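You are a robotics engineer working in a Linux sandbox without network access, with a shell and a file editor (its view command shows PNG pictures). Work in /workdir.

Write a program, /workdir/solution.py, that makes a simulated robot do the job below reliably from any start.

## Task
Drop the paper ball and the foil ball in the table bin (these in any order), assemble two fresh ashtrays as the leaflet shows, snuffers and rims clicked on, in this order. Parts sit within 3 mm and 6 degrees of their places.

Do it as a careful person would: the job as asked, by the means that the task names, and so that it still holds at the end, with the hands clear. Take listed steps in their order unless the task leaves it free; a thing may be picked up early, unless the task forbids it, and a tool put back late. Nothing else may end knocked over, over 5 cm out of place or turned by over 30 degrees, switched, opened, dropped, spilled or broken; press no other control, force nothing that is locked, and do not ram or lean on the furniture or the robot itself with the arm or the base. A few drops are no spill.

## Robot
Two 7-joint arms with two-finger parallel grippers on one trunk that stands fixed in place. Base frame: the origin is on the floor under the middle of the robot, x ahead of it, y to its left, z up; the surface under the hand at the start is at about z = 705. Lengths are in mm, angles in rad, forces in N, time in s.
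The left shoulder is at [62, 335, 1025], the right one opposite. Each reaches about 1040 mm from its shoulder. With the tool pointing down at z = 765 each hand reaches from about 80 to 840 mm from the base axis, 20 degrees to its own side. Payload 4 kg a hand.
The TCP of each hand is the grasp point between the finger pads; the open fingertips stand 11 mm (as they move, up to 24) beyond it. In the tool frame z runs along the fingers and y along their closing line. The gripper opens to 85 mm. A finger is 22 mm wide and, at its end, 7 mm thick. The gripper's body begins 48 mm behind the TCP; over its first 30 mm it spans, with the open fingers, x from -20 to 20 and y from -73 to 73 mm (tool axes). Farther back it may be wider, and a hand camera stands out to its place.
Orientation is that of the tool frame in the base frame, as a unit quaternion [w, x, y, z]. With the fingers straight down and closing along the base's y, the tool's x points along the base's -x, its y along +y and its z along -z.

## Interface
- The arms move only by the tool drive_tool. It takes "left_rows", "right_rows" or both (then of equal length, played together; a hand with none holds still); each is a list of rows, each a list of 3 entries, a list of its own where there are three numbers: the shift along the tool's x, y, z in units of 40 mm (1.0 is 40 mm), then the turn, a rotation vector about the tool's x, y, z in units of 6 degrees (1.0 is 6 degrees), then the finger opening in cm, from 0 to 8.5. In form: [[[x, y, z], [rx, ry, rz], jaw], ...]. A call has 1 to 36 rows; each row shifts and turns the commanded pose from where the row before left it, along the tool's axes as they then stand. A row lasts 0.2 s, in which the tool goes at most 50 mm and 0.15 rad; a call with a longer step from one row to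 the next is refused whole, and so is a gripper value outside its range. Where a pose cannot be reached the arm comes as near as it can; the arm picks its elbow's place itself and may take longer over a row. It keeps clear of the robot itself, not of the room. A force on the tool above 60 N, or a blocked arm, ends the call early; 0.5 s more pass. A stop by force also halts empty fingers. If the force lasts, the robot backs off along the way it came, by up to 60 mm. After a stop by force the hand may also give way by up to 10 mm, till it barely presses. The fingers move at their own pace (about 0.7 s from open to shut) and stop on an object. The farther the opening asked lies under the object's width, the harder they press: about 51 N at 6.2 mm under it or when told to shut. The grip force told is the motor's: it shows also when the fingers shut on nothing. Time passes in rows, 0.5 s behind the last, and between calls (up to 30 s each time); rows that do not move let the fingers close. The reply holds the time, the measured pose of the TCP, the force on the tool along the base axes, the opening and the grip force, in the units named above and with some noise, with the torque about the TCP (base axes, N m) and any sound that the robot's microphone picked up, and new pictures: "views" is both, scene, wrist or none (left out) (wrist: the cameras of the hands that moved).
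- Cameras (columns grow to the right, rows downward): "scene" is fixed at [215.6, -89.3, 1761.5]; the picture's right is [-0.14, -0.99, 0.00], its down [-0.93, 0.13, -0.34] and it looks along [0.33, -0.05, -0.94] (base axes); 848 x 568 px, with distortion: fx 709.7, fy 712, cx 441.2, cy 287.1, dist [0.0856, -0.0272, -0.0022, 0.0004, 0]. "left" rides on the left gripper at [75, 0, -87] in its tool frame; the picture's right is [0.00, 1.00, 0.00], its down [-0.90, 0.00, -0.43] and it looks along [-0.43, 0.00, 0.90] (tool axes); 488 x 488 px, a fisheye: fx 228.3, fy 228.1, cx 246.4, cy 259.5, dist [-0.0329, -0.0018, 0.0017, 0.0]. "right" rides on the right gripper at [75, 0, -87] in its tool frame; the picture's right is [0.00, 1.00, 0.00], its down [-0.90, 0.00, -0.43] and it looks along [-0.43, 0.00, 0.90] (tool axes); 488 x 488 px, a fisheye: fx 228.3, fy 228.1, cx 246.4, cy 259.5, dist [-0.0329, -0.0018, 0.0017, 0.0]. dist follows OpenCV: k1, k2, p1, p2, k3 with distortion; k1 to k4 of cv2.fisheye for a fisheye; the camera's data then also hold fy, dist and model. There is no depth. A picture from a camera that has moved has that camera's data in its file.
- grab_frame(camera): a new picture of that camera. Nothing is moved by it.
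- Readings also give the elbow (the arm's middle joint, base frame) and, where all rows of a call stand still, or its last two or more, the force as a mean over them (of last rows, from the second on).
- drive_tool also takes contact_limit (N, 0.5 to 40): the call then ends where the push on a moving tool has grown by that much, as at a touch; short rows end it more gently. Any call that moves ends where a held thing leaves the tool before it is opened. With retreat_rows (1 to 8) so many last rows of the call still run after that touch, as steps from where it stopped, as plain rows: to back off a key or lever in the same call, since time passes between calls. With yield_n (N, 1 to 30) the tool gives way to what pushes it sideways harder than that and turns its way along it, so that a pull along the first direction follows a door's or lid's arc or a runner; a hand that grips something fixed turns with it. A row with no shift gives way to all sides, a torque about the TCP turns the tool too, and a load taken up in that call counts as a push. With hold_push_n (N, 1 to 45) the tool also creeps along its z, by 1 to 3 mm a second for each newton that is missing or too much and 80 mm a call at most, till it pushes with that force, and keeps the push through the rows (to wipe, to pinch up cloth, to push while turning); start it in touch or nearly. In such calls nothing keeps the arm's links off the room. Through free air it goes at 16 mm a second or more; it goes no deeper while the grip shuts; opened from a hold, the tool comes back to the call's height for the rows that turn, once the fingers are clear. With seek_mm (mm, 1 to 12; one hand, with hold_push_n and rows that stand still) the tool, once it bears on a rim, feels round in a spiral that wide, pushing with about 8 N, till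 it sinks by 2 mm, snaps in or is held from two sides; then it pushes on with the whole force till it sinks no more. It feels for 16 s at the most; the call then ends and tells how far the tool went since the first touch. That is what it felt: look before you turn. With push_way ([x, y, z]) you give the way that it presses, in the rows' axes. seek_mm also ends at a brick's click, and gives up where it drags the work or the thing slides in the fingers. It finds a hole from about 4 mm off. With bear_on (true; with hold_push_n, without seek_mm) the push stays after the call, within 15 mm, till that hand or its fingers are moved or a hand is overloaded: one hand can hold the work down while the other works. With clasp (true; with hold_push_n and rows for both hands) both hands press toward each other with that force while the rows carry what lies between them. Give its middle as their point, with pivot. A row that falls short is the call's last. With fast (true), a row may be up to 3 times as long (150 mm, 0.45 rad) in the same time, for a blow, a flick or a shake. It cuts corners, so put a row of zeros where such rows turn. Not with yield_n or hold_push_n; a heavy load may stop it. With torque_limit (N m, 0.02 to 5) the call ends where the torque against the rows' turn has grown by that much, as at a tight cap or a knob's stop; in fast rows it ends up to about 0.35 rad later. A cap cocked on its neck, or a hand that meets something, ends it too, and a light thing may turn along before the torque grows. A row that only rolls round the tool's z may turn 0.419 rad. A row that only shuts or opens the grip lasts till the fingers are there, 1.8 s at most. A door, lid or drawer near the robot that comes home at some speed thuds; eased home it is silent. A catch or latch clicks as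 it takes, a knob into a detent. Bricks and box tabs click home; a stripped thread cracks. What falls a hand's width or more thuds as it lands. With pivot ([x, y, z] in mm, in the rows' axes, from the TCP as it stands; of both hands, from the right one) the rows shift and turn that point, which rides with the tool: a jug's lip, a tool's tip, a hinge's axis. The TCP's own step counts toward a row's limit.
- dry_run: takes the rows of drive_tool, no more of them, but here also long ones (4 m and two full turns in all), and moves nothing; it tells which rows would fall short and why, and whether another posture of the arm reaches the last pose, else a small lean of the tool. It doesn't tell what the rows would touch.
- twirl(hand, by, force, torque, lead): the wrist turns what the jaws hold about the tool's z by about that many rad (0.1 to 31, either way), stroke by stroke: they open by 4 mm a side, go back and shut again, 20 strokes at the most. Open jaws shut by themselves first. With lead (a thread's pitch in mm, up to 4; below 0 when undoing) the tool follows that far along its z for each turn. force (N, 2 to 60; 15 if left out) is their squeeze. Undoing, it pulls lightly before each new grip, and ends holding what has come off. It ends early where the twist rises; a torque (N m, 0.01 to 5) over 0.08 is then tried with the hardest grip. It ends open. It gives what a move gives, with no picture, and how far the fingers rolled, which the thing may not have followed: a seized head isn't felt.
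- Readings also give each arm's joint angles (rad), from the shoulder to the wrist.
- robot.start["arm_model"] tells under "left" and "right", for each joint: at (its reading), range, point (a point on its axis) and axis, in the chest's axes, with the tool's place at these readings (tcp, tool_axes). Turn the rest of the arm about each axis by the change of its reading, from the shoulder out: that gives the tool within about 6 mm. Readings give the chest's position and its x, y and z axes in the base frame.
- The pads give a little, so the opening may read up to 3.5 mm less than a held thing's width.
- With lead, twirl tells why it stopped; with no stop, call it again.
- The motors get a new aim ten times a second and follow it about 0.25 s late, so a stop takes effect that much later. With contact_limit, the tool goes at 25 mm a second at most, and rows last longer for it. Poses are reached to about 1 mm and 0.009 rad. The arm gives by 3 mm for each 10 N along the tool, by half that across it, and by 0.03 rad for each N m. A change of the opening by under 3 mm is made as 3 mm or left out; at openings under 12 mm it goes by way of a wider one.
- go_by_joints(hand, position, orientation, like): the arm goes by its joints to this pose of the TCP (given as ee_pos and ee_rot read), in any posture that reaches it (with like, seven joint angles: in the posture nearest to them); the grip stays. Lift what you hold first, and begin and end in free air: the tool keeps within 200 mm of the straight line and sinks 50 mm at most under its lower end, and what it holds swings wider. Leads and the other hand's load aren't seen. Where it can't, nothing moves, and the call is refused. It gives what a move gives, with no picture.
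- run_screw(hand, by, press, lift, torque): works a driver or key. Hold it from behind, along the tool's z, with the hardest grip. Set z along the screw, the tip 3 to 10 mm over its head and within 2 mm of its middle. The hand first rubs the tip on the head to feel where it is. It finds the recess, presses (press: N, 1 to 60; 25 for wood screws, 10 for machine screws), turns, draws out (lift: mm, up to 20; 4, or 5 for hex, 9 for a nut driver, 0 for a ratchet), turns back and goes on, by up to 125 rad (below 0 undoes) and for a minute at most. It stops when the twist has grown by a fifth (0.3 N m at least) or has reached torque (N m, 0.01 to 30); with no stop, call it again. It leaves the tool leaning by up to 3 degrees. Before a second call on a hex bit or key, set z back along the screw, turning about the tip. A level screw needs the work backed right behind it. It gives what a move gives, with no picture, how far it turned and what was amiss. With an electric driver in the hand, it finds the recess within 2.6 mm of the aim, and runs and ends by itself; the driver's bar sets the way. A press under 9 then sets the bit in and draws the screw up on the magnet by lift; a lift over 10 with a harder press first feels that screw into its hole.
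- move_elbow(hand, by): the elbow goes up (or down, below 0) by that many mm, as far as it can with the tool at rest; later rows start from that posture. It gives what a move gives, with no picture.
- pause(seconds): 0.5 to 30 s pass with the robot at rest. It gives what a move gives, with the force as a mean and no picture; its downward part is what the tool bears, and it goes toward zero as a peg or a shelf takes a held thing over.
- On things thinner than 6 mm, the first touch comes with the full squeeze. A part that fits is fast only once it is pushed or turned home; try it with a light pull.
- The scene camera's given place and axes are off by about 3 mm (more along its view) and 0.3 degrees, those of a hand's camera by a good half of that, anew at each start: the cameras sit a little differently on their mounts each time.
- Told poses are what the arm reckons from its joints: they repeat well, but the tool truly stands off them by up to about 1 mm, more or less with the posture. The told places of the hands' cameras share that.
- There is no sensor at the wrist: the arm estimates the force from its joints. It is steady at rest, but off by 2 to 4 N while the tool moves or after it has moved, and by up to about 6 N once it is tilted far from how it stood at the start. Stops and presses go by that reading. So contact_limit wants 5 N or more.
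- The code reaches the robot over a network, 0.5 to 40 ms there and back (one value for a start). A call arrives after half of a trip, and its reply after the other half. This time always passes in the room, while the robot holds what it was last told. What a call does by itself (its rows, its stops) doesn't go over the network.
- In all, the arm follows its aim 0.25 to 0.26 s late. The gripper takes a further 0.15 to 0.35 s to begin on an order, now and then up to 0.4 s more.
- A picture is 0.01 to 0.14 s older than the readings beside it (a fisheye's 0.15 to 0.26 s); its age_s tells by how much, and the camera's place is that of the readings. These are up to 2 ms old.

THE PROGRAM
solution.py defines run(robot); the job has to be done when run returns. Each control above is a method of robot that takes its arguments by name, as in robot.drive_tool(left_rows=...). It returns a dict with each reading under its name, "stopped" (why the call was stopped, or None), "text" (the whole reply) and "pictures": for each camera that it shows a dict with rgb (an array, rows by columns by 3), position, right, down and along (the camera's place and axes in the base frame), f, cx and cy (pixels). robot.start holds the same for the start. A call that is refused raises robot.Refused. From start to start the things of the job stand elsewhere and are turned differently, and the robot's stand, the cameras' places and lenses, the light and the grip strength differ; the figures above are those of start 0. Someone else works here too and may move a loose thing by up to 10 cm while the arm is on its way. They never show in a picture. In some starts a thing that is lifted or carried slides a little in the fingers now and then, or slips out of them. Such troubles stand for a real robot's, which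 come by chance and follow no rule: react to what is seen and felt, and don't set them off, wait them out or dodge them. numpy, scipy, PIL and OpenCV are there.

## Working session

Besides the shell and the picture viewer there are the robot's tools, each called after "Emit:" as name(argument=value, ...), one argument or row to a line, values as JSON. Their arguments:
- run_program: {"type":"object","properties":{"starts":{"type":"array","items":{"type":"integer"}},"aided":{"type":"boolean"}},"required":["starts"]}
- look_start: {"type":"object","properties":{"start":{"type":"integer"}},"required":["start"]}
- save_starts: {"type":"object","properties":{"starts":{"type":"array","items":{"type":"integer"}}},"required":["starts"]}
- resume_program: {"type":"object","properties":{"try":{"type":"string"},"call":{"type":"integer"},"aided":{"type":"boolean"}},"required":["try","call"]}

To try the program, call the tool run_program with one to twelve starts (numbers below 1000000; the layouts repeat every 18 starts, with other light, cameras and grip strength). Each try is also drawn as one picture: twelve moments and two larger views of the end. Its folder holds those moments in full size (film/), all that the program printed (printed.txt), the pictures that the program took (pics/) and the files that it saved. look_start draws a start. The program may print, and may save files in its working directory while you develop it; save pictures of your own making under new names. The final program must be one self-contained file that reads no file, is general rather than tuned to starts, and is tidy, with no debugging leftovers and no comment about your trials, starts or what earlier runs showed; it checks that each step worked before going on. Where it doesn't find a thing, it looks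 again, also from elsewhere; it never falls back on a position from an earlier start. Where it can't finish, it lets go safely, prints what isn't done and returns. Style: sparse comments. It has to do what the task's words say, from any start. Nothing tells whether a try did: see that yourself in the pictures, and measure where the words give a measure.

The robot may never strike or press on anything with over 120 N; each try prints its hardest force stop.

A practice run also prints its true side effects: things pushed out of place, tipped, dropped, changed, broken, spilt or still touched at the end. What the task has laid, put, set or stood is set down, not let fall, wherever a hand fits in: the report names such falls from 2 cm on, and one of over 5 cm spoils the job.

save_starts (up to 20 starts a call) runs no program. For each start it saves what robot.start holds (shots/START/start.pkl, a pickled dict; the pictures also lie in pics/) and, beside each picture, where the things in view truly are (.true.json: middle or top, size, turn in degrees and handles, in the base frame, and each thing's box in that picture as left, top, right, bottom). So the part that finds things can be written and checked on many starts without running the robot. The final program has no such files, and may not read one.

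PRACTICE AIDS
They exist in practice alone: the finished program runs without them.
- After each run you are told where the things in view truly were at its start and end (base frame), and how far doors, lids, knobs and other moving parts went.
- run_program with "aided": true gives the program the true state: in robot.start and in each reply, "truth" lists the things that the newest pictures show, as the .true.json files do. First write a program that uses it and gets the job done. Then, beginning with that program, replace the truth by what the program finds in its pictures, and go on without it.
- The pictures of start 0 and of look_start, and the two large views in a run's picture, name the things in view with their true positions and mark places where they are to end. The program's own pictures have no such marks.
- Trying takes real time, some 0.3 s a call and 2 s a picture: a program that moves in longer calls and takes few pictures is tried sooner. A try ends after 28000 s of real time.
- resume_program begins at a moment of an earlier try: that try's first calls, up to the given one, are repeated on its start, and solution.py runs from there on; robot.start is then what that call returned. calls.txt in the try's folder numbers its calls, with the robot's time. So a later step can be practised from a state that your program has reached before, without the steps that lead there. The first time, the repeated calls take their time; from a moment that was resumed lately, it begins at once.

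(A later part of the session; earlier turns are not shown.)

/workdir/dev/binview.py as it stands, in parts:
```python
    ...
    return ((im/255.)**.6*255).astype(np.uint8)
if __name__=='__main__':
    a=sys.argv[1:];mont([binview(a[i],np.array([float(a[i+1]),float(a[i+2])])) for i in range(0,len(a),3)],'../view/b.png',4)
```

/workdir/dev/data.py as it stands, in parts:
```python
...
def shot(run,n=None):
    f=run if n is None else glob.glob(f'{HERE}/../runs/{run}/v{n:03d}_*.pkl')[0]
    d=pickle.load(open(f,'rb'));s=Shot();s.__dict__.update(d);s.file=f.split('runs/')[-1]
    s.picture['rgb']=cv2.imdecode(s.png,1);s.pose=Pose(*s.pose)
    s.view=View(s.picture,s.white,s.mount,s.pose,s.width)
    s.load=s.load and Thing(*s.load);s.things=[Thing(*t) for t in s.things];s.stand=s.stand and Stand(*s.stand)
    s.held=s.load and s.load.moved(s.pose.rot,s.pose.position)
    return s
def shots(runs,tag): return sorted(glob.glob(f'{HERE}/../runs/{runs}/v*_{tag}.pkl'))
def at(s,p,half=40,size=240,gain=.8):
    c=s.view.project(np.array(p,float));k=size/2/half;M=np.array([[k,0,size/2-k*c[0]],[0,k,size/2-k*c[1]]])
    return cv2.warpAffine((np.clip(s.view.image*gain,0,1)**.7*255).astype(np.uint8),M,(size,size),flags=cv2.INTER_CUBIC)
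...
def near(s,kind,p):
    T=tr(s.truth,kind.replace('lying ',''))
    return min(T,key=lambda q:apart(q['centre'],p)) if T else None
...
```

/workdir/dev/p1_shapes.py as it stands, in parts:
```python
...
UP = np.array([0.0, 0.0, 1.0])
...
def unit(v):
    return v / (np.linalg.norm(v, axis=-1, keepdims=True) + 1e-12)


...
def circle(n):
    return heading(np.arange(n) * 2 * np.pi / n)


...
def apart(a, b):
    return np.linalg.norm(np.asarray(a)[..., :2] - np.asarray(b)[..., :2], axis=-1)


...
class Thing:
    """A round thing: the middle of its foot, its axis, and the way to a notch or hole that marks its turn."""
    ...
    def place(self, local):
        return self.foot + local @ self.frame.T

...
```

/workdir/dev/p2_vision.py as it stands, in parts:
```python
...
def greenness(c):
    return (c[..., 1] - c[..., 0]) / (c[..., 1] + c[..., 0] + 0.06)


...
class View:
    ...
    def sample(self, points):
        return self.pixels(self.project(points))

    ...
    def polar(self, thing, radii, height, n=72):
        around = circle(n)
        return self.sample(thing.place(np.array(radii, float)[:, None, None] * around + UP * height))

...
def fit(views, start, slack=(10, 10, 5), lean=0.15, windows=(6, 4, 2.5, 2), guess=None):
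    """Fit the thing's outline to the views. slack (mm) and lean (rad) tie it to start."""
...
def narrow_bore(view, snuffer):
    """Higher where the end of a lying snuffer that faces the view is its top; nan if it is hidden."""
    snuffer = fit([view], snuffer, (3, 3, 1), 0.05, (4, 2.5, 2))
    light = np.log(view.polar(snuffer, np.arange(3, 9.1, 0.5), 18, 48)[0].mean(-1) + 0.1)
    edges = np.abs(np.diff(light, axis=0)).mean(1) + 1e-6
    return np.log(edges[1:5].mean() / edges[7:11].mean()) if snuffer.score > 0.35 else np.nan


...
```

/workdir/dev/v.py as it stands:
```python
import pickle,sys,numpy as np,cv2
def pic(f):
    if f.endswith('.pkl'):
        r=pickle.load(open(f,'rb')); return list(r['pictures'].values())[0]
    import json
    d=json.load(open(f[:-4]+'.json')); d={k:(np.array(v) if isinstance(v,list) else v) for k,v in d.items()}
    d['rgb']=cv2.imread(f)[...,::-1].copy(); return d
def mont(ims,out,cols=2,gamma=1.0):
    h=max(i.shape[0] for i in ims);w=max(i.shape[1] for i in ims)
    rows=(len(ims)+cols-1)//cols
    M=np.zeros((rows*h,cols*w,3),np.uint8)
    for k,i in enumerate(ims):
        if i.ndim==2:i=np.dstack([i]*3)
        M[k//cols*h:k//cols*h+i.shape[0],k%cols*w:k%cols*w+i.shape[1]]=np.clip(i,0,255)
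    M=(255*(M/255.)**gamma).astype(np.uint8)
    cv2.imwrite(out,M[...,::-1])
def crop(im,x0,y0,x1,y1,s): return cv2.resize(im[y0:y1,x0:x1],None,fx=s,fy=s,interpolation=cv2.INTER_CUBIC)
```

Emit:
run_program(
  starts=[72,73,74,75,77,80,82,84,85,86,87,89],
  aided=true,
)

```text
start 72: the program ran to its end; ended at 682 s after 490 calls; force stops 0; side effects: none; picture: runs/016_start72/film.png
truly, at the start (base frame, mm): paper ball middle [677.0, -50.0, 720.0], turned -92.0 degrees; table bin middle [683.0, -288.0, 755.0], turned -87.0 degrees; foil ball middle [643.0, -178.0, 716.0], turned -17.0 degrees; ashtray stand middle [493.0, -90.0, 716.0], turned -81.0 degrees; steel dish middle [436.0, 141.0, 730.0], turned -92.0 degrees; black liner middle [577.0, 154.0, 731.0], turned 0.0 degrees; steel grate middle [558.0, 269.0, 720.0], turned -92.0 degrees; steel dish middle [440.0, -302.0, 730.0], turned -90.0 degrees; black liner middle [558.0, -302.0, 731.0], turned -90.0 degrees; steel grate middle [558.0, -434.0, 720.0], turned -90.0 degrees; brass snuffer middle [515.0, 87.0, 722.0], turned 88.0 degrees; notched rim middle [443.0, 273.0, 720.0], turned 178.0 degrees; brass snuffer middle [517.0, -513.0, 714.0], turned -4.0 degrees; notched rim middle [443.0, -434.0, 720.0], turned 180.0 degrees; green parts board middle [498.0, -368.0, 709.0], turned -90.0 degrees; ashtray middle [698.0, -497.0, 724.0], turned -166.0 degrees
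truly, at the end (base frame, mm): table bin middle [683.0, -288.0, 755.0], turned -87.0 degrees; foil ball middle [718.0, -296.0, 721.0], turned 66.0 degrees; ashtray stand middle [493.0, -90.0, 716.0], turned -81.0 degrees; steel dish middle [484.0, -35.0, 738.0], turned 177.0 degrees; black liner middle [484.0, -35.0, 743.0], turned -80.0 degrees; steel grate middle [484.0, -35.0, 748.0], turned 100.0 degrees; steel dish middle [503.0, -144.0, 738.0], turned -55.0 degrees; black liner middle [503.0, -144.0, 743.0], turned 0.0 degrees; steel grate middle [503.0, -144.0, 748.0], turned -80.0 degrees; brass snuffer middle [434.0, 286.0, 726.0], turned -53.0 degrees; notched rim middle [443.0, 273.0, 720.0], turned 178.0 degrees; brass snuffer middle [503.0, -144.0, 764.0], turned -123.0 degrees; notched rim middle [492.0, -368.0, 720.0], turned -161.0 degrees; green parts board middle [496.0, 205.0, 709.0], turned -92.0 degrees; green parts board middle [498.0, -368.0, 709.0], turned -90.0 degrees; ashtray middle [698.0, -497.0, 724.0], turned -166.0 degrees
Stopped, as the snuffer was not found. Not done: the left snuffer, the right rim, the left rim.
145 DROP dish; 148 M dish slipped out; 431 DROP in rim; 432 M snuffer slipped out; 576 DROP in rim; 578 M snuffer slipped out

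start 73: the program ran to its end; ended at 661 s after 478 calls; force stops 0; side effects: none; picture: runs/016_start73/film.png
truly, at the start (base frame, mm): paper ball middle [755.0, -70.0, 720.0], turned -76.0 degrees; table bin middle [726.0, -279.0, 755.0], turned -86.0 degrees; foil ball middle [748.0, -127.0, 720.0], turned 45.0 degrees; ashtray stand middle [581.0, -104.0, 716.0], turned -87.0 degrees; steel dish middle [493.0, 85.0, 730.0], turned -15.0 degrees; black liner middle [608.0, 102.0, 731.0], turned -90.0 degrees; steel grate middle [633.0, 252.0, 720.0], turned 44.0 degrees; steel dish middle [483.0, -297.0, 730.0], turned -91.0 degrees; black liner middle [601.0, -299.0, 731.0], turned -91.0 degrees; steel grate middle [599.0, -431.0, 720.0], turned -91.0 degrees; brass snuffer middle [534.0, 201.0, 722.0], turned -15.0 degrees; notched rim middle [483.0, 292.0, 719.0], turned 174.0 degrees; brass snuffer middle [544.0, -364.0, 722.0], turned 179.0 degrees; notched rim middle [452.0, -430.0, 720.0], turned -158.0 degrees; green parts board middle [540.0, -364.0, 709.0], turned -91.0 degrees; green parts board middle [548.0, 168.0, 709.0], turned -90.0 degrees
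truly, at the end (base frame, mm): paper ball middle [734.0, -246.0, 718.0], turned 157.0 degrees; table bin middle [726.0, -279.0, 755.0], turned -86.0 degrees; foil ball middle [712.0, -297.0, 722.0], turned -120.0 degrees; ashtray stand middle [581.0, -104.0, 716.0], turned -87.0 degrees; steel dish middle [579.0, -48.0, 738.0], turned -105.0 degrees; black liner middle [580.0, -48.0, 743.0], turned 163.0 degrees; steel grate middle [580.0, -48.0, 748.0], turned -88.0 degrees; steel dish middle [584.0, -159.0, 738.0], turned 32.0 degrees; black liner middle [585.0, -159.0, 743.0], turned 17.0 degrees; steel grate middle [585.0, -159.0, 748.0], turned -89.0 degrees; brass snuffer middle [580.0, -48.0, 764.0], turned -104.0 degrees; notched rim middle [579.0, -48.0, 757.0], turned 153.0 degrees; brass snuffer middle [585.0, -159.0, 764.0], turned -88.0 degrees; notched rim middle [584.0, -159.0, 757.0], turned -90.0 degrees; green parts board middle [548.0, 168.0, 709.0], turned -90.0 degrees; green parts board middle [540.0, -364.0, 709.0], turned -91.0 degrees
149 DROP dish; 152 M dish slipped out; 250 DROP liner; 255 M liner slipped out; 309 DROP liner; 314 M liner slipped out; 366 DROP grate; 369 M grate slipped out; 455 DROP snuffer; 459 M snuffer slipped out; 578 lower rim 17s True

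start 74: the program ran to its end; ended at 763 s after 546 calls; force stops 0; side effects: none; picture: runs/016_start74/film.png
truly, at the start (base frame, mm): paper ball middle [639.0, 139.0, 720.0], turned -98.0 degrees; table bin middle [629.0, -102.0, 755.0], turned -86.0 degrees; foil ball middle [591.0, 13.0, 716.0], turned -47.0 degrees; ashtray stand middle [480.0, 110.0, 716.0], turned -87.0 degrees; steel dish middle [372.0, 360.0, 730.0], turned 103.0 degrees; black liner middle [565.0, 299.0, 730.0], turned 169.0 degrees; steel grate middle [548.0, 410.0, 720.0], turned 163.0 degrees; steel dish middle [367.0, -92.0, 730.0], turned 54.0 degrees; black liner middle [508.0, -102.0, 731.0], turned -90.0 degrees; steel grate middle [508.0, -234.0, 720.0], turned -90.0 degrees; brass snuffer middle [390.0, 228.0, 714.0], turned 175.0 degrees; notched rim middle [424.0, 483.0, 720.0], turned 169.0 degrees; brass snuffer middle [489.0, -316.0, 714.0], turned 0.0 degrees; notched rim middle [393.0, -234.0, 720.0], turned -180.0 degrees; green parts board middle [448.0, 368.0, 709.0], turned -90.0 degrees; green parts board middle [448.0, -168.0, 709.0], turned -90.0 degrees
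truly, at the end (base frame, mm): table bin middle [629.0, -102.0, 755.0], turned -86.0 degrees; foil ball middle [638.0, -131.0, 720.0], turned 82.0 degrees; ashtray stand middle [480.0, 110.0, 716.0], turned -87.0 degrees; steel dish middle [477.0, 165.0, 738.0], turned 52.0 degrees; black liner middle [476.0, 165.0, 743.0], turned 53.0 degrees; steel grate middle [476.0, 166.0, 748.0], turned 93.0 degrees; steel dish middle [483.0, 54.0, 738.0], turned 68.0 degrees; black liner middle [483.0, 53.0, 743.0], turned 0.0 degrees; steel grate middle [483.0, 53.0, 748.0], turned -88.0 degrees; brass snuffer middle [390.0, 228.0, 714.0], turned 175.0 degrees; notched rim middle [424.0, 483.0, 720.0], turned 169.0 degrees; brass snuffer middle [483.0, 53.0, 764.0], turned -158.0 degrees; notched rim middle [393.0, -234.0, 720.0], turned 180.0 degrees; green parts board middle [448.0, -168.0, 709.0], turned -90.0 degrees; green parts board middle [448.0, 368.0, 709.0], turned -90.0 degrees; ashtray middle [648.0, -297.0, 724.0], turned -166.0 degrees
Stopped, as the snuffer slipped out. Not done: the right snuffer, the left snuffer, the right rim, the left rim.
139 DROP dish; 142 M dish slipped out; 192 DROP dish; 195 M dish slipped out; 244 DROP liner; 248 M liner slipped out; 300 DROP liner; 304 M liner slipped out; 482 DROP snuffer; 484 M snuffer slipped out

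start 75: the program ran to its end; ended at 589 s after 415 calls; force stops 0; side effects: none; picture: runs/016_start75/film.png
truly, at the start (base frame, mm): paper ball middle [575.0, -94.0, 720.0], turned -90.0 degrees; table bin middle [579.0, -279.0, 755.0], turned -85.0 degrees; foil ball middle [633.0, -186.0, 716.0], turned 102.0 degrees; ashtray stand middle [420.0, -97.0, 716.0], turned 81.0 degrees; steel dish middle [340.0, 102.0, 730.0], turned -90.0 degrees; black liner middle [509.0, 114.0, 731.0], turned 93.0 degrees; steel grate middle [453.0, 267.0, 720.0], turned -8.0 degrees; steel dish middle [313.0, -317.0, 730.0], turned -46.0 degrees; black liner middle [458.0, -302.0, 731.0], turned -90.0 degrees; steel grate middle [458.0, -434.0, 720.0], turned -90.0 degrees; brass snuffer middle [402.0, 168.0, 722.0], turned -180.0 degrees; notched rim middle [343.0, 234.0, 720.0], turned -180.0 degrees; brass snuffer middle [402.0, -368.0, 722.0], turned -180.0 degrees; notched rim middle [321.0, -479.0, 719.0], turned -128.0 degrees; paper tissue middle [625.0, 160.0, 706.0], its own corners [[709.0, 264.0, 706.0], [521.0, 245.0, 705.0], [541.0, 56.0, 706.0], [729.0, 75.0, 706.0]], 100% lying open; ashtray middle [598.0, -497.0, 724.0], turned -166.0 degrees
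truly, at the end (base frame, mm): paper ball middle [610.0, -283.0, 718.0], turned -120.0 degrees; table bin middle [579.0, -279.0, 755.0], turned -85.0 degrees; foil ball middle [559.0, -272.0, 720.0], turned 82.0 degrees; ashtray stand middle [420.0, -97.0, 716.0], turned 81.0 degrees; steel dish middle [429.0, -42.0, 738.0], turned 179.0 degrees; black liner middle [430.0, -42.0, 743.0], turned 23.0 degrees; steel grate middle [430.0, -42.0, 748.0], turned -99.0 degrees; steel dish middle [411.0, -151.0, 738.0], turned -25.0 degrees; black liner middle [412.0, -151.0, 743.0], turned 0.0 degrees; steel grate middle [412.0, -151.0, 748.0], turned 81.0 degrees; brass snuffer middle [430.0, -42.0, 764.0], turned 103.0 degrees; notched rim middle [429.0, -42.0, 757.0], turned 143.0 degrees; brass snuffer middle [412.0, -151.0, 764.0], turned -63.0 degrees; notched rim middle [411.0, -151.0, 757.0], turned 23.0 degrees; green parts board middle [398.0, -368.0, 709.0], turned -90.0 degrees; green parts board middle [398.0, 168.0, 709.0], turned -90.0 degrees
90 M foil ball was missed; 382 DROP snuffer; 387 M snuffer slipped out; 447 DROP snuffer; 451 M snuffer slipped out

start 77: the program ran to its end; ended at 624 s after 432 calls; force stops 0; side effects: none; picture: runs/016_start77/film.png
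truly, at the start (base frame, mm): paper ball middle [742.0, -91.0, 720.0], turned -90.0 degrees; table bin middle [734.0, -297.0, 755.0], turned -88.0 degrees; foil ball middle [756.0, -136.0, 720.0], turned 127.0 degrees; ashtray stand middle [573.0, -100.0, 716.0], turned -90.0 degrees; steel dish middle [490.0, 102.0, 730.0], turned -90.0 degrees; black liner middle [641.0, 121.0, 731.0], turned 162.0 degrees; steel grate middle [608.0, 290.0, 720.0], turned -5.0 degrees; steel dish middle [493.0, -315.0, 730.0], turned 20.0 degrees; black liner middle [617.0, -271.0, 731.0], turned 86.0 degrees; steel grate middle [608.0, -434.0, 720.0], turned -90.0 degrees; brass snuffer middle [461.0, 174.0, 722.0], turned -117.0 degrees; notched rim middle [489.0, 263.0, 720.0], turned -160.0 degrees; brass snuffer middle [633.0, -358.0, 722.0], turned -22.0 degrees; notched rim middle [463.0, -496.0, 718.0], turned -123.0 degrees; green parts board middle [548.0, 168.0, 709.0], turned -90.0 degrees; green parts board middle [548.0, -368.0, 709.0], turned -90.0 degrees
truly, at the end (base frame, mm): paper ball middle [743.0, -319.0, 722.0], turned 138.0 degrees; table bin middle [734.0, -297.0, 755.0], turned -88.0 degrees; foil ball middle [738.0, -276.0, 721.0], turned -65.0 degrees; ashtray stand middle [573.0, -100.0, 716.0], turned -90.0 degrees; steel dish middle [574.0, -45.0, 738.0], turned 178.0 degrees; black liner middle [574.0, -46.0, 743.0], turned 64.0 degrees; steel grate middle [573.0, -46.0, 748.0], turned -90.0 degrees; steel dish middle [574.0, -155.0, 738.0], turned 68.0 degrees; black liner middle [574.0, -155.0, 743.0], turned 166.0 degrees; steel grate middle [574.0, -155.0, 748.0], turned 91.0 degrees; brass snuffer middle [574.0, -46.0, 764.0], turned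 151.0 degrees; notched rim middle [574.0, -45.0, 757.0], turned 149.0 degrees; brass snuffer middle [574.0, -155.0, 764.0], turned 59.0 degrees; notched rim middle [574.0, -155.0, 757.0], turned 32.0 degrees; green parts board middle [548.0, 168.0, 709.0], turned -90.0 degrees; green parts board middle [548.0, -368.0, 709.0], turned -90.0 degrees
122 DROP paper ball; 127 M paper ball slipped out; 281 DROP liner; 285 M liner slipped out; 405 turn grate; 418 turn grate; 481 DROP snuffer; 485 M snuffer slipped out

start 80: the program ran to its end; ended at 604 s after 437 calls; force stops 0; side effects: none; picture: runs/016_start80/film.png
truly, at the start (base frame, mm): paper ball middle [530.0, -97.0, 720.0], turned -91.0 degrees; table bin middle [588.0, -285.0, 755.0], turned -90.0 degrees; foil ball middle [505.0, -161.0, 720.0], turned -105.0 degrees; ashtray stand middle [379.0, -99.0, 716.0], turned -91.0 degrees; steel dish middle [340.0, 102.0, 730.0], turned -90.0 degrees; black liner middle [458.0, 102.0, 731.0], turned -90.0 degrees; steel grate middle [489.0, 213.0, 720.0], turned -143.0 degrees; steel dish middle [335.0, -285.0, 730.0], turned -15.0 degrees; black liner middle [458.0, -302.0, 731.0], turned -90.0 degrees; steel grate middle [458.0, -434.0, 720.0], turned -90.0 degrees; brass snuffer middle [402.0, 168.0, 722.0], turned 180.0 degrees; notched rim middle [343.0, 234.0, 720.0], turned 180.0 degrees; brass snuffer middle [402.0, -368.0, 722.0], turned 180.0 degrees; notched rim middle [343.0, -434.0, 720.0], turned 180.0 degrees; green parts board middle [398.0, 168.0, 709.0], turned -90.0 degrees; shallow used ashtray middle [530.0, -123.0, 717.0], turned -91.0 degrees
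truly, at the end (base frame, mm): paper ball middle [603.0, -282.0, 721.0], turned -60.0 degrees; table bin middle [588.0, -285.0, 755.0], turned -90.0 degrees; foil ball middle [610.0, -307.0, 723.0], turned 119.0 degrees; ashtray stand middle [379.0, -99.0, 716.0], turned -91.0 degrees; steel dish middle [380.0, -44.0, 738.0], turned -170.0 degrees; black liner middle [380.0, -44.0, 743.0], turned -160.0 degrees; steel grate middle [380.0, -44.0, 748.0], turned 89.0 degrees; steel dish middle [378.0, -154.0, 738.0], turned 65.0 degrees; black liner middle [378.0, -154.0, 743.0], turned 0.0 degrees; steel grate middle [378.0, -154.0, 748.0], turned 89.0 degrees; brass snuffer middle [380.0, -44.0, 764.0], turned 109.0 degrees; notched rim middle [380.0, -44.0, 757.0], turned 26.0 degrees; brass snuffer middle [378.0, -154.0, 764.0], turned -126.0 degrees; notched rim middle [378.0, -154.0, 757.0], turned -89.0 degrees; green parts board middle [398.0, -368.0, 709.0], turned -90.0 degrees; green parts board middle [398.0, 168.0, 709.0], turned -90.0 degrees
110 M paper ball is not where it was seen; 293 DROP grate; 297 M grate slipped out; 350 DROP grate; 355 M grate slipped out; 407 DROP in rim; 409 M snuffer slipped out

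start 82: the program ran to its end; ended at 874 s after 618 calls; force stops 0; side effects: none; picture: runs/016_start82/film.png
truly, at the start (base frame, mm): paper ball middle [738.0, 88.0, 720.0], turned -71.0 degrees; table bin middle [727.0, -145.0, 755.0], turned -90.0 degrees; foil ball middle [674.0, -41.0, 716.0], turned -80.0 degrees; ashtray stand middle [529.0, 44.0, 716.0], turned 52.0 degrees; steel dish middle [454.0, 265.0, 730.0], turned 95.0 degrees; black liner middle [604.0, 256.0, 731.0], turned -94.0 degrees; steel grate middle [614.0, 388.0, 720.0], turned -94.0 degrees; steel dish middle [490.0, -152.0, 730.0], turned -90.0 degrees; black liner middle [608.0, -152.0, 731.0], turned -90.0 degrees; steel grate middle [608.0, -284.0, 720.0], turned -90.0 degrees; brass snuffer middle [632.0, 468.0, 714.0], turned 0.0 degrees; notched rim middle [475.0, 433.0, 719.0], turned 109.0 degrees; brass snuffer middle [490.0, -230.0, 722.0], turned -38.0 degrees; notched rim middle [476.0, -312.0, 720.0], turned 103.0 degrees; green parts board middle [548.0, -218.0, 709.0], turned -90.0 degrees; green parts board middle [549.0, 327.0, 709.0], turned -94.0 degrees
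truly, at the end (base frame, mm): paper ball middle [726.0, -175.0, 720.0], turned -4.0 degrees; table bin middle [727.0, -145.0, 755.0], turned -90.0 degrees; foil ball middle [749.0, -123.0, 719.0], turned -20.0 degrees; ashtray stand middle [529.0, 44.0, 716.0], turned 52.0 degrees; black liner middle [565.0, 87.0, 743.0], turned 175.0 degrees; steel grate middle [565.0, 87.0, 748.0], turned -127.0 degrees; steel dish middle [495.0, 0.0, 738.0], turned -41.0 degrees; black liner middle [495.0, -1.0, 743.0], turned -19.0 degrees; steel grate middle [495.0, 0.0, 748.0], turned 51.0 degrees; brass snuffer middle [565.0, 87.0, 764.0], turned 9.0 degrees; notched rim middle [564.0, 87.0, 757.0], turned -9.0 degrees; brass snuffer middle [495.0, -1.0, 764.0], turned 8.0 degrees; notched rim middle [495.0, 0.0, 757.0], turned -131.0 degrees; green parts board middle [549.0, 327.0, 709.0], turned -94.0 degrees; green parts board middle [548.0, -218.0, 709.0], turned -90.0 degrees; ashtray middle [748.0, -347.0, 724.0], turned -166.0 degrees
86 DROP foil ball; 89 M foil ball slipped out; 170 DROP dish; 174 M dish slipped out; 261 lower liner 19s True; 338 DROP grate; 343 M grate slipped out; 366 lower grate 14s True; 437 DROP in rim; 438 M snuffer slipped out; 477 M snuffer slipped out; 596 DROP snuffer; 600 M snuffer slipped out; 607 upside; 750 DROP rim; 753 M rim slipped out; 799 turn rim; 828 DROP rim; 831 M rim slipped out

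start 84: the program ran to its end; ended at 479 s after 366 calls; force stops 0; side effects: none; picture: runs/016_start84/film.png
truly, at the start (base frame, mm): paper ball middle [577.0, 14.0, 720.0], turned -77.0 degrees; table bin middle [631.0, -167.0, 755.0], turned -86.0 degrees; foil ball middle [565.0, -34.0, 720.0], turned 19.0 degrees; ashtray stand middle [428.0, -5.0, 716.0], turned -90.0 degrees; steel dish middle [390.0, 202.0, 730.0], turned -90.0 degrees; black liner middle [532.0, 221.0, 731.0], turned -31.0 degrees; steel grate middle [546.0, 355.0, 720.0], turned 61.0 degrees; steel dish middle [379.0, -224.0, 730.0], turned -87.0 degrees; black liner middle [491.0, -201.0, 731.0], turned -165.0 degrees; steel grate middle [498.0, -393.0, 720.0], turned 2.0 degrees; brass snuffer middle [452.0, 268.0, 722.0], turned 180.0 degrees; notched rim middle [402.0, 370.0, 720.0], turned 27.0 degrees; brass snuffer middle [533.0, -273.0, 722.0], turned 12.0 degrees; notched rim middle [371.0, -400.0, 719.0], turned 4.0 degrees; green parts board middle [448.0, 268.0, 709.0], turned -90.0 degrees; green parts board middle [441.0, -287.0, 709.0], turned -87.0 degrees
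truly, at the end (base frame, mm): paper ball middle [631.0, -172.0, 720.0], turned -159.0 degrees; table bin middle [631.0, -167.0, 755.0], turned -86.0 degrees; foil ball middle [662.0, -173.0, 720.0], turned 153.0 degrees; ashtray stand middle [428.0, -5.0, 716.0], turned -90.0 degrees; steel dish middle [429.0, 51.0, 738.0], turned 159.0 degrees; black liner middle [429.0, 50.0, 743.0], turned -121.0 degrees; steel grate middle [429.0, 50.0, 748.0], turned -91.0 degrees; steel dish middle [428.0, -61.0, 738.0], turned -67.0 degrees; black liner middle [428.0, -60.0, 743.0], turned -85.0 degrees; steel grate middle [428.0, -61.0, 748.0], turned 90.0 degrees; brass snuffer middle [452.0, 268.0, 722.0], turned 180.0 degrees; notched rim middle [402.0, 370.0, 720.0], turned 27.0 degrees; brass snuffer middle [403.0, -75.0, 754.0], turned 142.0 degrees; notched rim middle [371.0, -400.0, 719.0], turned 4.0 degrees; green parts board middle [441.0, -287.0, 709.0], turned -87.0 degrees; green parts board middle [448.0, 268.0, 709.0], turned -90.0 degrees
Stopped, as the snuffer was not found. Not done: the right snuffer, the left snuffer, the right rim, the left rim.
268 DROP grate; 271 M grate slipped out; 349 M snuffer is not where it was seen; 369 DROP in stack; 370 M snuffer slipped out

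start 85: the program ran to its end; ended at 793 s after 549 calls; force stops 0; side effects: none; picture: runs/016_start85/film.png
truly, at the start (base frame, mm): paper ball middle [767.0, -60.0, 720.0], turned -91.0 degrees; table bin middle [720.0, -286.0, 755.0], turned -91.0 degrees; foil ball middle [783.0, -187.0, 716.0], turned 36.0 degrees; ashtray stand middle [573.0, -100.0, 716.0], turned -90.0 degrees; steel dish middle [522.0, 88.0, 730.0], turned -95.0 degrees; black liner middle [646.0, 94.0, 731.0], turned -60.0 degrees; steel grate middle [613.0, 256.0, 720.0], turned -77.0 degrees; steel dish middle [484.0, -291.0, 730.0], turned -91.0 degrees; black liner middle [602.0, -293.0, 731.0], turned -91.0 degrees; steel grate middle [599.0, -425.0, 720.0], turned -91.0 degrees; brass snuffer middle [552.0, 168.0, 722.0], turned 180.0 degrees; notched rim middle [467.0, 221.0, 720.0], turned -113.0 degrees; brass snuffer middle [544.0, -358.0, 722.0], turned 179.0 degrees; notched rim middle [477.0, -452.0, 720.0], turned -118.0 degrees; green parts board middle [548.0, 168.0, 709.0], turned -90.0 degrees; green parts board middle [540.0, -358.0, 709.0], turned -91.0 degrees
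truly, at the end (base frame, mm): paper ball middle [704.0, -315.0, 720.0], turned 108.0 degrees; table bin middle [720.0, -286.0, 755.0], turned -91.0 degrees; foil ball middle [726.0, -259.0, 721.0], turned 168.0 degrees; ashtray stand middle [572.0, -101.0, 716.0], turned -90.0 degrees; steel dish middle [572.0, -45.0, 738.0], turned 176.0 degrees; black liner middle [571.0, -45.0, 743.0], turned -119.0 degrees; steel grate middle [572.0, -45.0, 748.0], turned -90.0 degrees; steel dish middle [572.0, -157.0, 738.0], turned 1.0 degrees; black liner middle [572.0, -156.0, 743.0], turned -11.0 degrees; steel grate middle [572.0, -157.0, 748.0], turned 90.0 degrees; brass snuffer middle [552.0, 168.0, 722.0], turned 180.0 degrees; notched rim middle [467.0, 221.0, 720.0], turned -113.0 degrees; brass snuffer middle [474.0, -390.0, 722.0], turned 0.0 degrees; notched rim middle [476.0, -456.0, 720.0], turned -117.0 degrees; green parts board middle [548.0, 168.0, 709.0], turned -90.0 degrees; green parts board middle [540.0, -358.0, 709.0], turned -91.0 degrees
Stopped, as the snuffer slipped out. Not done: the right snuffer, the left snuffer, the right rim, the left rim.
147 M dish slipped out; 167 lower dish 49s False; 215 M dish does not go into its place; 254 lower dish 14s True; 325 DROP liner; 328 M liner slipped out; 416 DROP grate; 419 M grate slipped out; 470 DROP snuffer; 474 M snuffer slipped out; 484 upside; 567 upside; 629 upside

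start 86: the program ran to its end; ended at 598 s after 410 calls; force stops 0; side effects: none; picture: runs/016_start86/film.png
truly, at the start (base frame, mm): paper ball middle [752.0, -122.0, 720.0], turned -58.0 degrees; table bin middle [730.0, -309.0, 755.0], turned -89.0 degrees; foil ball middle [691.0, -120.0, 716.0], turned -163.0 degrees; ashtray stand middle [523.0, -109.0, 716.0], turned -90.0 degrees; steel dish middle [490.0, 102.0, 730.0], turned -90.0 degrees; black liner middle [662.0, 99.0, 730.0], turned 146.0 degrees; steel grate middle [640.0, 287.0, 720.0], turned -178.0 degrees; steel dish middle [486.0, -305.0, 730.0], turned -89.0 degrees; black liner middle [604.0, -304.0, 731.0], turned -89.0 degrees; steel grate middle [605.0, -436.0, 720.0], turned -89.0 degrees; brass snuffer middle [465.0, 175.0, 722.0], turned -46.0 degrees; notched rim middle [486.0, 300.0, 719.0], turned 15.0 degrees; brass snuffer middle [549.0, -371.0, 722.0], turned -179.0 degrees; notched rim middle [478.0, -468.0, 720.0], turned -26.0 degrees; green parts board middle [545.0, -371.0, 709.0], turned -89.0 degrees; ashtray middle [748.0, -497.0, 724.0], turned -166.0 degrees
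truly, at the end (base frame, mm): paper ball middle [756.0, -327.0, 718.0], turned -168.0 degrees; table bin middle [730.0, -309.0, 755.0], turned -89.0 degrees; foil ball middle [721.0, -308.0, 719.0], turned 20.0 degrees; ashtray stand middle [524.0, -109.0, 716.0], turned -90.0 degrees; steel dish middle [524.0, -54.0, 738.0], turned 180.0 degrees; black liner middle [524.0, -54.0, 743.0], turned 66.0 degrees; steel grate middle [524.0, -55.0, 748.0], turned 90.0 degrees; steel dish middle [525.0, -165.0, 738.0], turned 30.0 degrees; black liner middle [525.0, -165.0, 743.0], turned 1.0 degrees; steel grate middle [525.0, -165.0, 748.0], turned 91.0 degrees; brass snuffer middle [524.0, -54.0, 764.0], turned 26.0 degrees; notched rim middle [524.0, -54.0, 757.0], turned -91.0 degrees; brass snuffer middle [525.0, -165.0, 764.0], turned -89.0 degrees; notched rim middle [525.0, -165.0, 757.0], turned 31.0 degrees; green parts board middle [548.0, 168.0, 709.0], turned -90.0 degrees; green parts board middle [545.0, -371.0, 709.0], turned -89.0 degrees
395 DROP snuffer; 398 M snuffer slipped out

start 87: the program ran to its end; ended at 631 s after 420 calls; force stops 0; side effects: none; picture: runs/016_start87/film.png
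truly, at the start (base frame, mm): paper ball middle [559.0, 10.0, 720.0], turned -101.0 degrees; table bin middle [574.0, -200.0, 755.0], turned -93.0 degrees; foil ball middle [647.0, 19.0, 716.0], turned 167.0 degrees; ashtray stand middle [400.0, 4.0, 716.0], turned -90.0 degrees; steel dish middle [340.0, 202.0, 730.0], turned -90.0 degrees; black liner middle [458.0, 202.0, 731.0], turned -90.0 degrees; steel grate middle [505.0, 314.0, 720.0], turned 160.0 degrees; steel dish middle [336.0, -190.0, 730.0], turned -91.0 degrees; black liner middle [454.0, -191.0, 731.0], turned -91.0 degrees; steel grate middle [452.0, -323.0, 720.0], turned -91.0 degrees; brass snuffer middle [437.0, 410.0, 714.0], turned -5.0 degrees; notched rim middle [328.0, 331.0, 720.0], turned -68.0 degrees; brass snuffer middle [368.0, -273.0, 722.0], turned -140.0 degrees; notched rim middle [316.0, -386.0, 718.0], turned -3.0 degrees; green parts board middle [393.0, -256.0, 709.0], turned -91.0 degrees; paper scrap middle [604.0, -387.0, 715.0], its own corners [[611.0, -367.0, 717.0], [583.0, -383.0, 709.0], [598.0, -404.0, 710.0], [621.0, -388.0, 710.0]], 100% lying open
truly, at the end (base frame, mm): paper ball middle [570.0, -169.0, 718.0], turned 150.0 degrees; table bin middle [574.0, -200.0, 755.0], turned -93.0 degrees; foil ball middle [574.0, -232.0, 721.0], turned 103.0 degrees; ashtray stand middle [400.0, 4.0, 716.0], turned -90.0 degrees; steel dish middle [400.0, 59.0, 738.0], turned 171.0 degrees; black liner middle [400.0, 60.0, 743.0], turned -169.0 degrees; steel grate middle [400.0, 60.0, 748.0], turned 91.0 degrees; steel dish middle [401.0, -52.0, 738.0], turned 9.0 degrees; black liner middle [401.0, -51.0, 743.0], turned -10.0 degrees; steel grate middle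 [401.0, -52.0, 748.0], turned -89.0 degrees; brass snuffer middle [400.0, 60.0, 764.0], turned 164.0 degrees; notched rim middle [400.0, 59.0, 757.0], turned 152.0 degrees; brass snuffer middle [401.0, -51.0, 764.0], turned -41.0 degrees; notched rim middle [401.0, -52.0, 757.0], turned 151.0 degrees; green parts board middle [398.0, 268.0, 709.0], turned -90.0 degrees; green parts board middle [393.0, -256.0, 709.0], turned -91.0 degrees
513 DROP rim; 517 M rim slipped out

start 89: the program ran to its end; ended at 557 s after 402 calls; force stops 0; side effects: none; picture: runs/016_start89/film.png
truly, at the start (base frame, mm): paper ball middle [751.0, -42.0, 720.0], turned -61.0 degrees; table bin middle [729.0, -235.0, 755.0], turned -92.0 degrees; foil ball middle [777.0, -87.0, 720.0], turned -61.0 degrees; ashtray stand middle [557.0, -52.0, 716.0], turned -88.0 degrees; steel dish middle [474.0, 140.0, 730.0], turned 86.0 degrees; black liner middle [605.0, 137.0, 731.0], turned 154.0 degrees; steel grate middle [642.0, 289.0, 720.0], turned -88.0 degrees; steel dish middle [490.0, -252.0, 730.0], turned -90.0 degrees; black liner middle [608.0, -252.0, 731.0], turned -90.0 degrees; steel grate middle [608.0, -384.0, 720.0], turned -90.0 degrees; brass snuffer middle [583.0, 214.0, 722.0], turned -176.0 degrees; notched rim middle [454.0, 351.0, 718.0], turned 149.0 degrees; brass snuffer middle [506.0, -340.0, 722.0], turned 53.0 degrees; notched rim middle [493.0, -439.0, 720.0], turned -1.0 degrees; green parts board middle [536.0, 222.0, 709.0], turned -89.0 degrees; green parts board middle [548.0, -318.0, 709.0], turned -90.0 degrees
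truly, at the end (base frame, mm): paper ball middle [760.0, -222.0, 721.0], turned -55.0 degrees; table bin middle [729.0, -235.0, 755.0], turned -92.0 degrees; foil ball middle [719.0, -251.0, 721.0], turned 6.0 degrees; ashtray stand middle [557.0, -51.0, 716.0], turned -88.0 degrees; steel dish middle [555.0, 4.0, 738.0], turned -15.0 degrees; black liner middle [555.0, 4.0, 743.0], turned 53.0 degrees; steel grate middle [555.0, 4.0, 748.0], turned 92.0 degrees; steel dish middle [559.0, -107.0, 738.0], turned -35.0 degrees; black liner middle [559.0, -107.0, 743.0], turned 28.0 degrees; steel grate middle [559.0, -107.0, 748.0], turned -88.0 degrees; brass snuffer middle [583.0, 214.0, 722.0], turned -176.0 degrees; notched rim middle [454.0, 351.0, 718.0], turned 149.0 degrees; brass snuffer middle [537.0, -116.0, 753.0], turned 52.0 degrees; notched rim middle [493.0, -439.0, 720.0], turned -1.0 degrees; green parts board middle [536.0, 222.0, 709.0], turned -89.0 degrees; green parts board middle [548.0, -318.0, 709.0], turned -90.0 degrees
Stopped, as the snuffer was not found. Not done: the right snuffer, the left snuffer, the right rim, the left rim.
147 DROP dish; 150 M dish slipped out; 234 DROP liner; 239 M liner slipped out; 288 DROP liner; 292 M liner slipped out; 346 DROP grate; 349 M grate slipped out; 443 DROP in stack; 444 M snuffer slipped out
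```

```bash
cd /workdir/runs; f(){ awk -v a=$2 -v b=$3 '$1>=a&&$1<=b' 016_start$1/log.txt | grep -v " look \|HEARD\| grip " | cut -c1-150; }; f 74 440 640 | grep -v narrow | head -42; echo; f 85 484 660 | grep -v narrow | head -40
```

```text
 441.4 c322 located lying snuffer [ 480.9 -230.5  719. ] tilt 90.0 sc 1.03 ERR [-0.1  1.5 -3. ] true tilt 90 yaw -150.0
 455.1 c332  feel False [ 473.2 -217.8  740.3] left [ 0.1 -0.3 -0. ] F [-0.5  1.3 -2. ] None
 457.3 c334  choose set_down cost 37.7 [ 495.8 -148.9  736.9] [ 47.3  27.7   0.  120. ]
 464.6 c337  feel True [ 496.  -148.3  739.1] left [ 0.2  0.6 12.2] F [-2.3  0.   4.9] foot 715.3
 472.2 c342 located snuffer [ 487.  -133.9  718. ] tilt 0.0 sc 1.03 ERR [-0.  -0.9 -4. ] true tilt 0 yaw -148.0
 474.6 c345 measured snuffer [ 487.  -133.8  722. ] tilt 0.0 sc 1.00 ERR [ 0.  -0.8  0. ] true tilt 0 yaw -148.0
 479.0 c348  feel False [ 486.7 -133.7  741.2] left [-0.3  0.1  0.4] F [-2.2 -0.7  0.9] None
 481.5 c350  choose place_part cost 31.7 [480.7  53.6 784.5] [-0.1  0.   0.  90. ]
 481.5 c350 INJECT ('right', 'snuffer') 0 9
 484.4 c352 MISHAP the snuffer slipped out
 492.8 c360 located lying snuffer [ 497.7 -120.5  719. ] tilt 90.0 sc 1.01 ERR [-1.3  0.5 -3. ] true tilt 90 yaw -73.0
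 500.7 c366  choose pick_to_tip cost 15.0 [ 497.7 -120.5  739.6] [-0.   0.   0.  16.2]
 506.4 c368  feel False [ 497.1 -120.7  740.5] left [-0.6 -0.2  0.9] F [-2.3 -0.8  1.7] None
 514.0 c372  feel True [ 456.7 -106.2  740.6] left [-0.1 -0.5  9.9] F [-0.8 -1.5  1.9] foot 722.7
 519.3 c377 located lying snuffer [ 457.6 -107.6  719. ] tilt 90.0 sc 1.02 ERR [-0.4 -2.6 -3. ] true tilt 90 yaw -60.0
 526.6 c383  choose pick_to_tip cost 15.0 [ 457.6 -107.6  739.6] [-0.   0.   0.  29.7]
 533.8 c387  feel False [ 457.5 -107.4  739.8] left [-0.1  0.2  0.2] F [-2.8 -1.7  0.9] None
 540.8 c391  feel True [ 433.  -119.1  739.8] left [0.6 0.3 9.9] F [-3.5 -1.6  1.6] foot 722.7
 545.9 c396 located lying snuffer [ 435.1 -117.2  719. ] tilt 90.0 sc 1.03 ERR [ 1.1  0.8 -3. ] true tilt 90 yaw -60.0
 553.2 c402  choose pick_to_tip cost 15.0 [ 435.1 -117.2  739.6] [-0.   0.   0.  29.6]
 560.4 c406  feel False [ 434.4 -117.5  739.3] left [-0.7 -0.3 -0.3] F [-1.  -1.3 -1.2] None
 567.5 c410  feel True [ 439.6 -116.6  739.2] left [ 0.3 -0.2  9.8] F [-1.8 -0.3  2.6] foot 722.6
 572.8 c415 located lying snuffer [ 441.4 -118.1  719. ] tilt 90.0 sc 1.03 ERR [ 2.4 -1.1 -3. ] true tilt 90 yaw -60.0
 580.3 c421  choose pick_to_tip cost 15.0 [ 441.4 -118.1  739.6] [-0.   0.   0.  29.9]
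 586.0 c423  feel False [ 440.7 -118.4  739.8] left [-0.7 -0.3  0.2] F [-0.2 -2.3  0.2] None
 594.1 c428  feel True [ 415.  -130.7  739.7] left [-0.1  0.   9.8] F [-1.5 -1.8  1.6] foot 722.6
 599.5 c433 located lying snuffer [ 416.3 -129.5  719. ] tilt 90.0 sc 1.03 ERR [ 1.3  0.5 -3. ] true tilt 90 yaw -60.0
 606.8 c439  choose pick_to_tip cost 15.0 [ 416.3 -129.5  739.6] [-0.  0.  0. 30.]
 613.2 c442  feel False [ 417.4 -129.1  739.7] left [1.1 0.4 0.1] F [-0.7 -1.6 -0.1] None
 620.2 c446  feel True [ 424.  -126.8  739.9] left [-0.3  0.2 10.2] F [-2.6 -1.   1.6] foot 723.1
 625.9 c451 located lying snuffer [ 420.5 -129.4  719. ] tilt 90.0 sc 1.03 ERR [-0.5 -1.4 -3. ] true tilt 90 yaw -60.0
 633.2 c457  choose pick_to_tip cost 15.0 [ 420.5 -129.4  739.6] [-0.   0.   0.  30.2]

 490.9 c366  feel False [ 582.2 -323.   740.4] left [0.1 0.6 0.1] F [-0.1 -0.2  1.1] None
 493.3 c368  choose set_down cost 24.1 [ 591.3 -404.6  736.6] [55.2  0.2  0.  90. ]
 502.7 c370  feel True [ 590.7 -404.5  734.6] left [-0.6  0.1  8. ] F [ 0.5 -1.1  0.8] foot 710.9
 510.9 c375 located lying snuffer [ 588.1 -386.   719. ] tilt 90.0 sc 1.00 ERR [-1.9 -0.  -3. ] true tilt 90 yaw 0.0
 516.2 c381  choose pick_to_tip cost 14.5 [ 588.1 -386.   739.6] [-0.   0.   0.   0.8]
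 521.0 c384  feel False [ 587.5 -385.8  739.7] left [-0.6  0.2  0.1] F [-0.8 -0.5  1.3] None
 528.6 c388  feel True [ 496.7 -286.7  742.3] left [ 1.1  0.4 12.4] F [-0.3  0.3  1.3] foot 725.2
 534.2 c393 located lying snuffer [ 497.5 -286.1  719. ] tilt 90.0 sc 1.02 ERR [-1.5 -1.1 -3. ] true tilt 90 yaw 30.0
 546.2 c401  feel False [ 505.  -298.9  740.6] left [-0.4  0.2  0.3] F [1.5 0.5 0.7] None
 548.7 c403  choose set_down cost 22.9 [ 576.8 -330.1  736.8] [ -0.1 -55.1   0.    0. ]
 559.9 c406  feel True [ 576.9 -330.   735.6] left [0.1 0.1 8.8] F [ 0.1 -0.7  1.2] foot 711.8
 567.1 c411 located snuffer [ 596.  -330.5  718. ] tilt 0.0 sc 1.00 ERR [-2.  -0.5 -4. ] true tilt 180 yaw 126.0
 567.1 c411 UPSIDE
 574.4 c413  feel False [ 598.7 -345.2  740.4] left [0.1 0.2 0.1] F [0.6 0.7 0.5] None
 576.6 c415  choose set_down cost 23.2 [ 594.7 -407.1  737. ] [55.1  0.1  0.  90. ]
 587.1 c418  feel True [ 595.  -406.9  735.8] left [0.3 0.2 8.8] F [0.7 0.  1.5] foot 711.9
 595.6 c423 located lying snuffer [ 596.7 -389.3  719. ] tilt 90.0 sc 0.97 ERR [-2.3 -1.3 -3. ] true tilt 90 yaw -1.0
 607.7 c431  feel False [ 597.2 -404.4  741. ] left [0.4 0.1 0.7] F [ 0.3 -1.   0.8] None
 610.1 c433  choose set_down cost 20.5 [ 578.7 -337.7  737. ] [  0.3 -55.2   0.   -0. ]
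 620.8 c435  feel True [ 578.7 -338.5  738.8] left [ 0.  -0.8 11.8] F [-0.1 -0.4  1.1] foot 715.0
 628.6 c440 located snuffer [ 596.9 -338.4  718. ] tilt 0.0 sc 0.98 ERR [-2.1 -0.4 -4. ] true tilt 180 yaw 6.0
 628.6 c440 UPSIDE
 635.5 c442  feel False [ 605.2 -352.4  740.5] left [ 0.7 -0.8  0.2] F [ 1.  -0.9  0.8] None
 637.7 c444  choose set_down cost 17.3 [ 580.3 -333.   738.3] [ -0.1 -55.1   0.    0. ]
 646.4 c446  feel True [ 580.3 -333.6  738.9] left [-0.  -0.6 10.6] F [0.9 0.5 1.1] foot 713.6
 653.7 c451 located lying snuffer [ 599.4 -336.1  719. ] tilt 90.0 sc 1.01 ERR [ 0.4  0.9 -3. ] true tilt 90 yaw 90.0
```

```bash
cd /workdir/dev; for s in 74 85; do grep "narrow\|top_end" ../runs/016_start$s/log.txt | awk '{printf "%s ", ($3=="narrow")? $4 : "#"$4}'; echo; done; cat > t_a.py <<'E'
from data import *
ims=[]
for run,k in (('016_start74',8),('016_start85',8)):
    for f in shots(run,'top_end')[:k] or shots(run,'<listcomp>')[:k]:
        s=shot(f);q=near(s,'snuffer',s.view.position);ims.append(at(s,q['centre'],24,175))
print(len(ims),len(shots('0*','top_end')),len(shots('0*','<listcomp>')))
mont(ims,'../view/b.png',8)
E
python3 t_a.py
```

```text
#58 #59 0.55 0.00 #61 #62 -0.44 0.03 #67 #68 0.49 -0.38 #70 #71 -0.36 -0.54 #73 #74 -0.32 -0.38 #76 #77 -0.56 -0.62 #79 #80 -0.39 -0.56 #82 #83 -0.59 -0.67 #85 #86 -0.23 -0.12 #88 #89 -0.13 -0.37 
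#59 #60 -0.44 -0.39 #62 #63 -0.13 -0.65 #66 #67 -0.47 -0.75 #70 #71 -0.91 -0.36 #73 #74 -0.53 -0.38 #76 #77 -0.51 -0.35 #79 #80 -0.32 -0.42 #82 #83 -1.16 -0.48 
16 172 0
```

View /workdir/view/b.png

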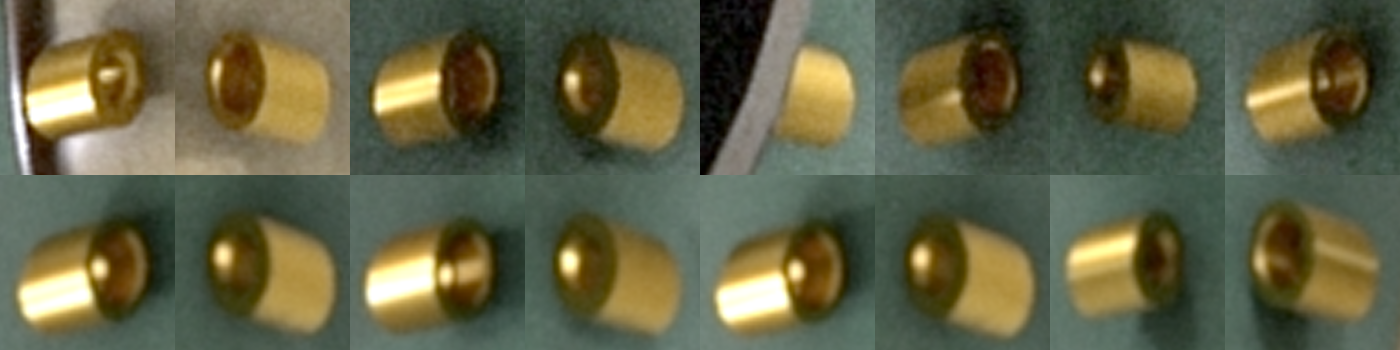

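```bash
cd /workdir/dev; cat > t_a.py <<'E'
from data import *
F=shots('0*','top_end');P=[]
i=0
while i<len(F)-1:
    a,b=shot(F[i]),shot(F[i+1])
    if a.file[:12]!=b.file[:12] or int(b.file.split('/v')[1][:3])-int(a.file.split('/v')[1][:3])!=1: i+=1;continue
    i+=2
    mid=(a.view.position+b.view.position)/2
    L=[t for t in a.things if t.kind=='lying snuffer']
    if not L: continue
    t=min(L,key=lambda t:apart(t.middle,mid));pair=[]
    for s in (a,b):
        way=t.axis*np.sign(t.axis@(s.view.position-t.middle));e=Thing(t.kind,t.middle-9*way,way)
        pair.append((s,e))
    P.append(pair)
out=[]
for pair in P:
    o=[]
    for s,e in pair:
        f=fit([s.view], e, (3, 3, 1), 0.05, (4, 2.5, 2))
        g=np.linspace(-12,12,56);x=unit(np.cross(UP,f.axis));y=np.cross(f.axis,x)
        pts=f.foot+18*f.axis+g[None,:,None]*x-g[:,None,None]*y
        o.append(dict(file=s.file,face=s.view.sample(pts)[0],polar=s.view.polar(f,np.arange(0,10.1,.5),18,48)[0],score=f.score,old=narrow_bore(s.view,e),dirs=f.place(circle(48))-f.foot,el=np.degrees(np.arcsin(unit(s.view.position-f.middle)[2]))))
    out.append(o)
pickle.dump(out,open('/tmp/ends.pkl','wb'));print(len(out))
E
python3 t_a.py; cat > t_c.py <<'E'
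from data import *
O=pickle.load(open('/tmp/ends.pkl','rb'))
def hue(d):
    h=-greenness(d['polar'])  # rows: r/0.5
    bore,mid,face=h[4:8].mean(0),h[11:13].mean(0),h[16:18].mean(0)
    return np.median(bore-mid)-np.median(mid-face), np.median(bore)-np.median(face)
if __name__=='__main__':
  R=[]
  for a,b in O:
    d=hue(a)[0]-hue(b)[0]
    if d<0:a,b,d=b,a,-d
    R.append((d,a,b))
  R.sort(key=lambda r:r[0]);ims=[]
  for k,(d,a,b) in enumerate(R):
    im=np.hstack([a['face'],b['face']]);im=(np.clip(im*1.1,0,1)**.55*255).astype(np.uint8);im=cv2.resize(im,(140,70));im=cv2.copyMakeBorder(im,16,0,0,4,0)
    cv2.putText(im,'%d %.3f %.2f'%(k,d,a['old']-b['old']),(0,12),0,.45,(255,255,255));ims.append(im)
  pickle.dump(R,open('/tmp/endsR.pkl','wb'))
  mont(ims,'../view/b.png',10)
E
python3 t_c.py
```

```text
86
```

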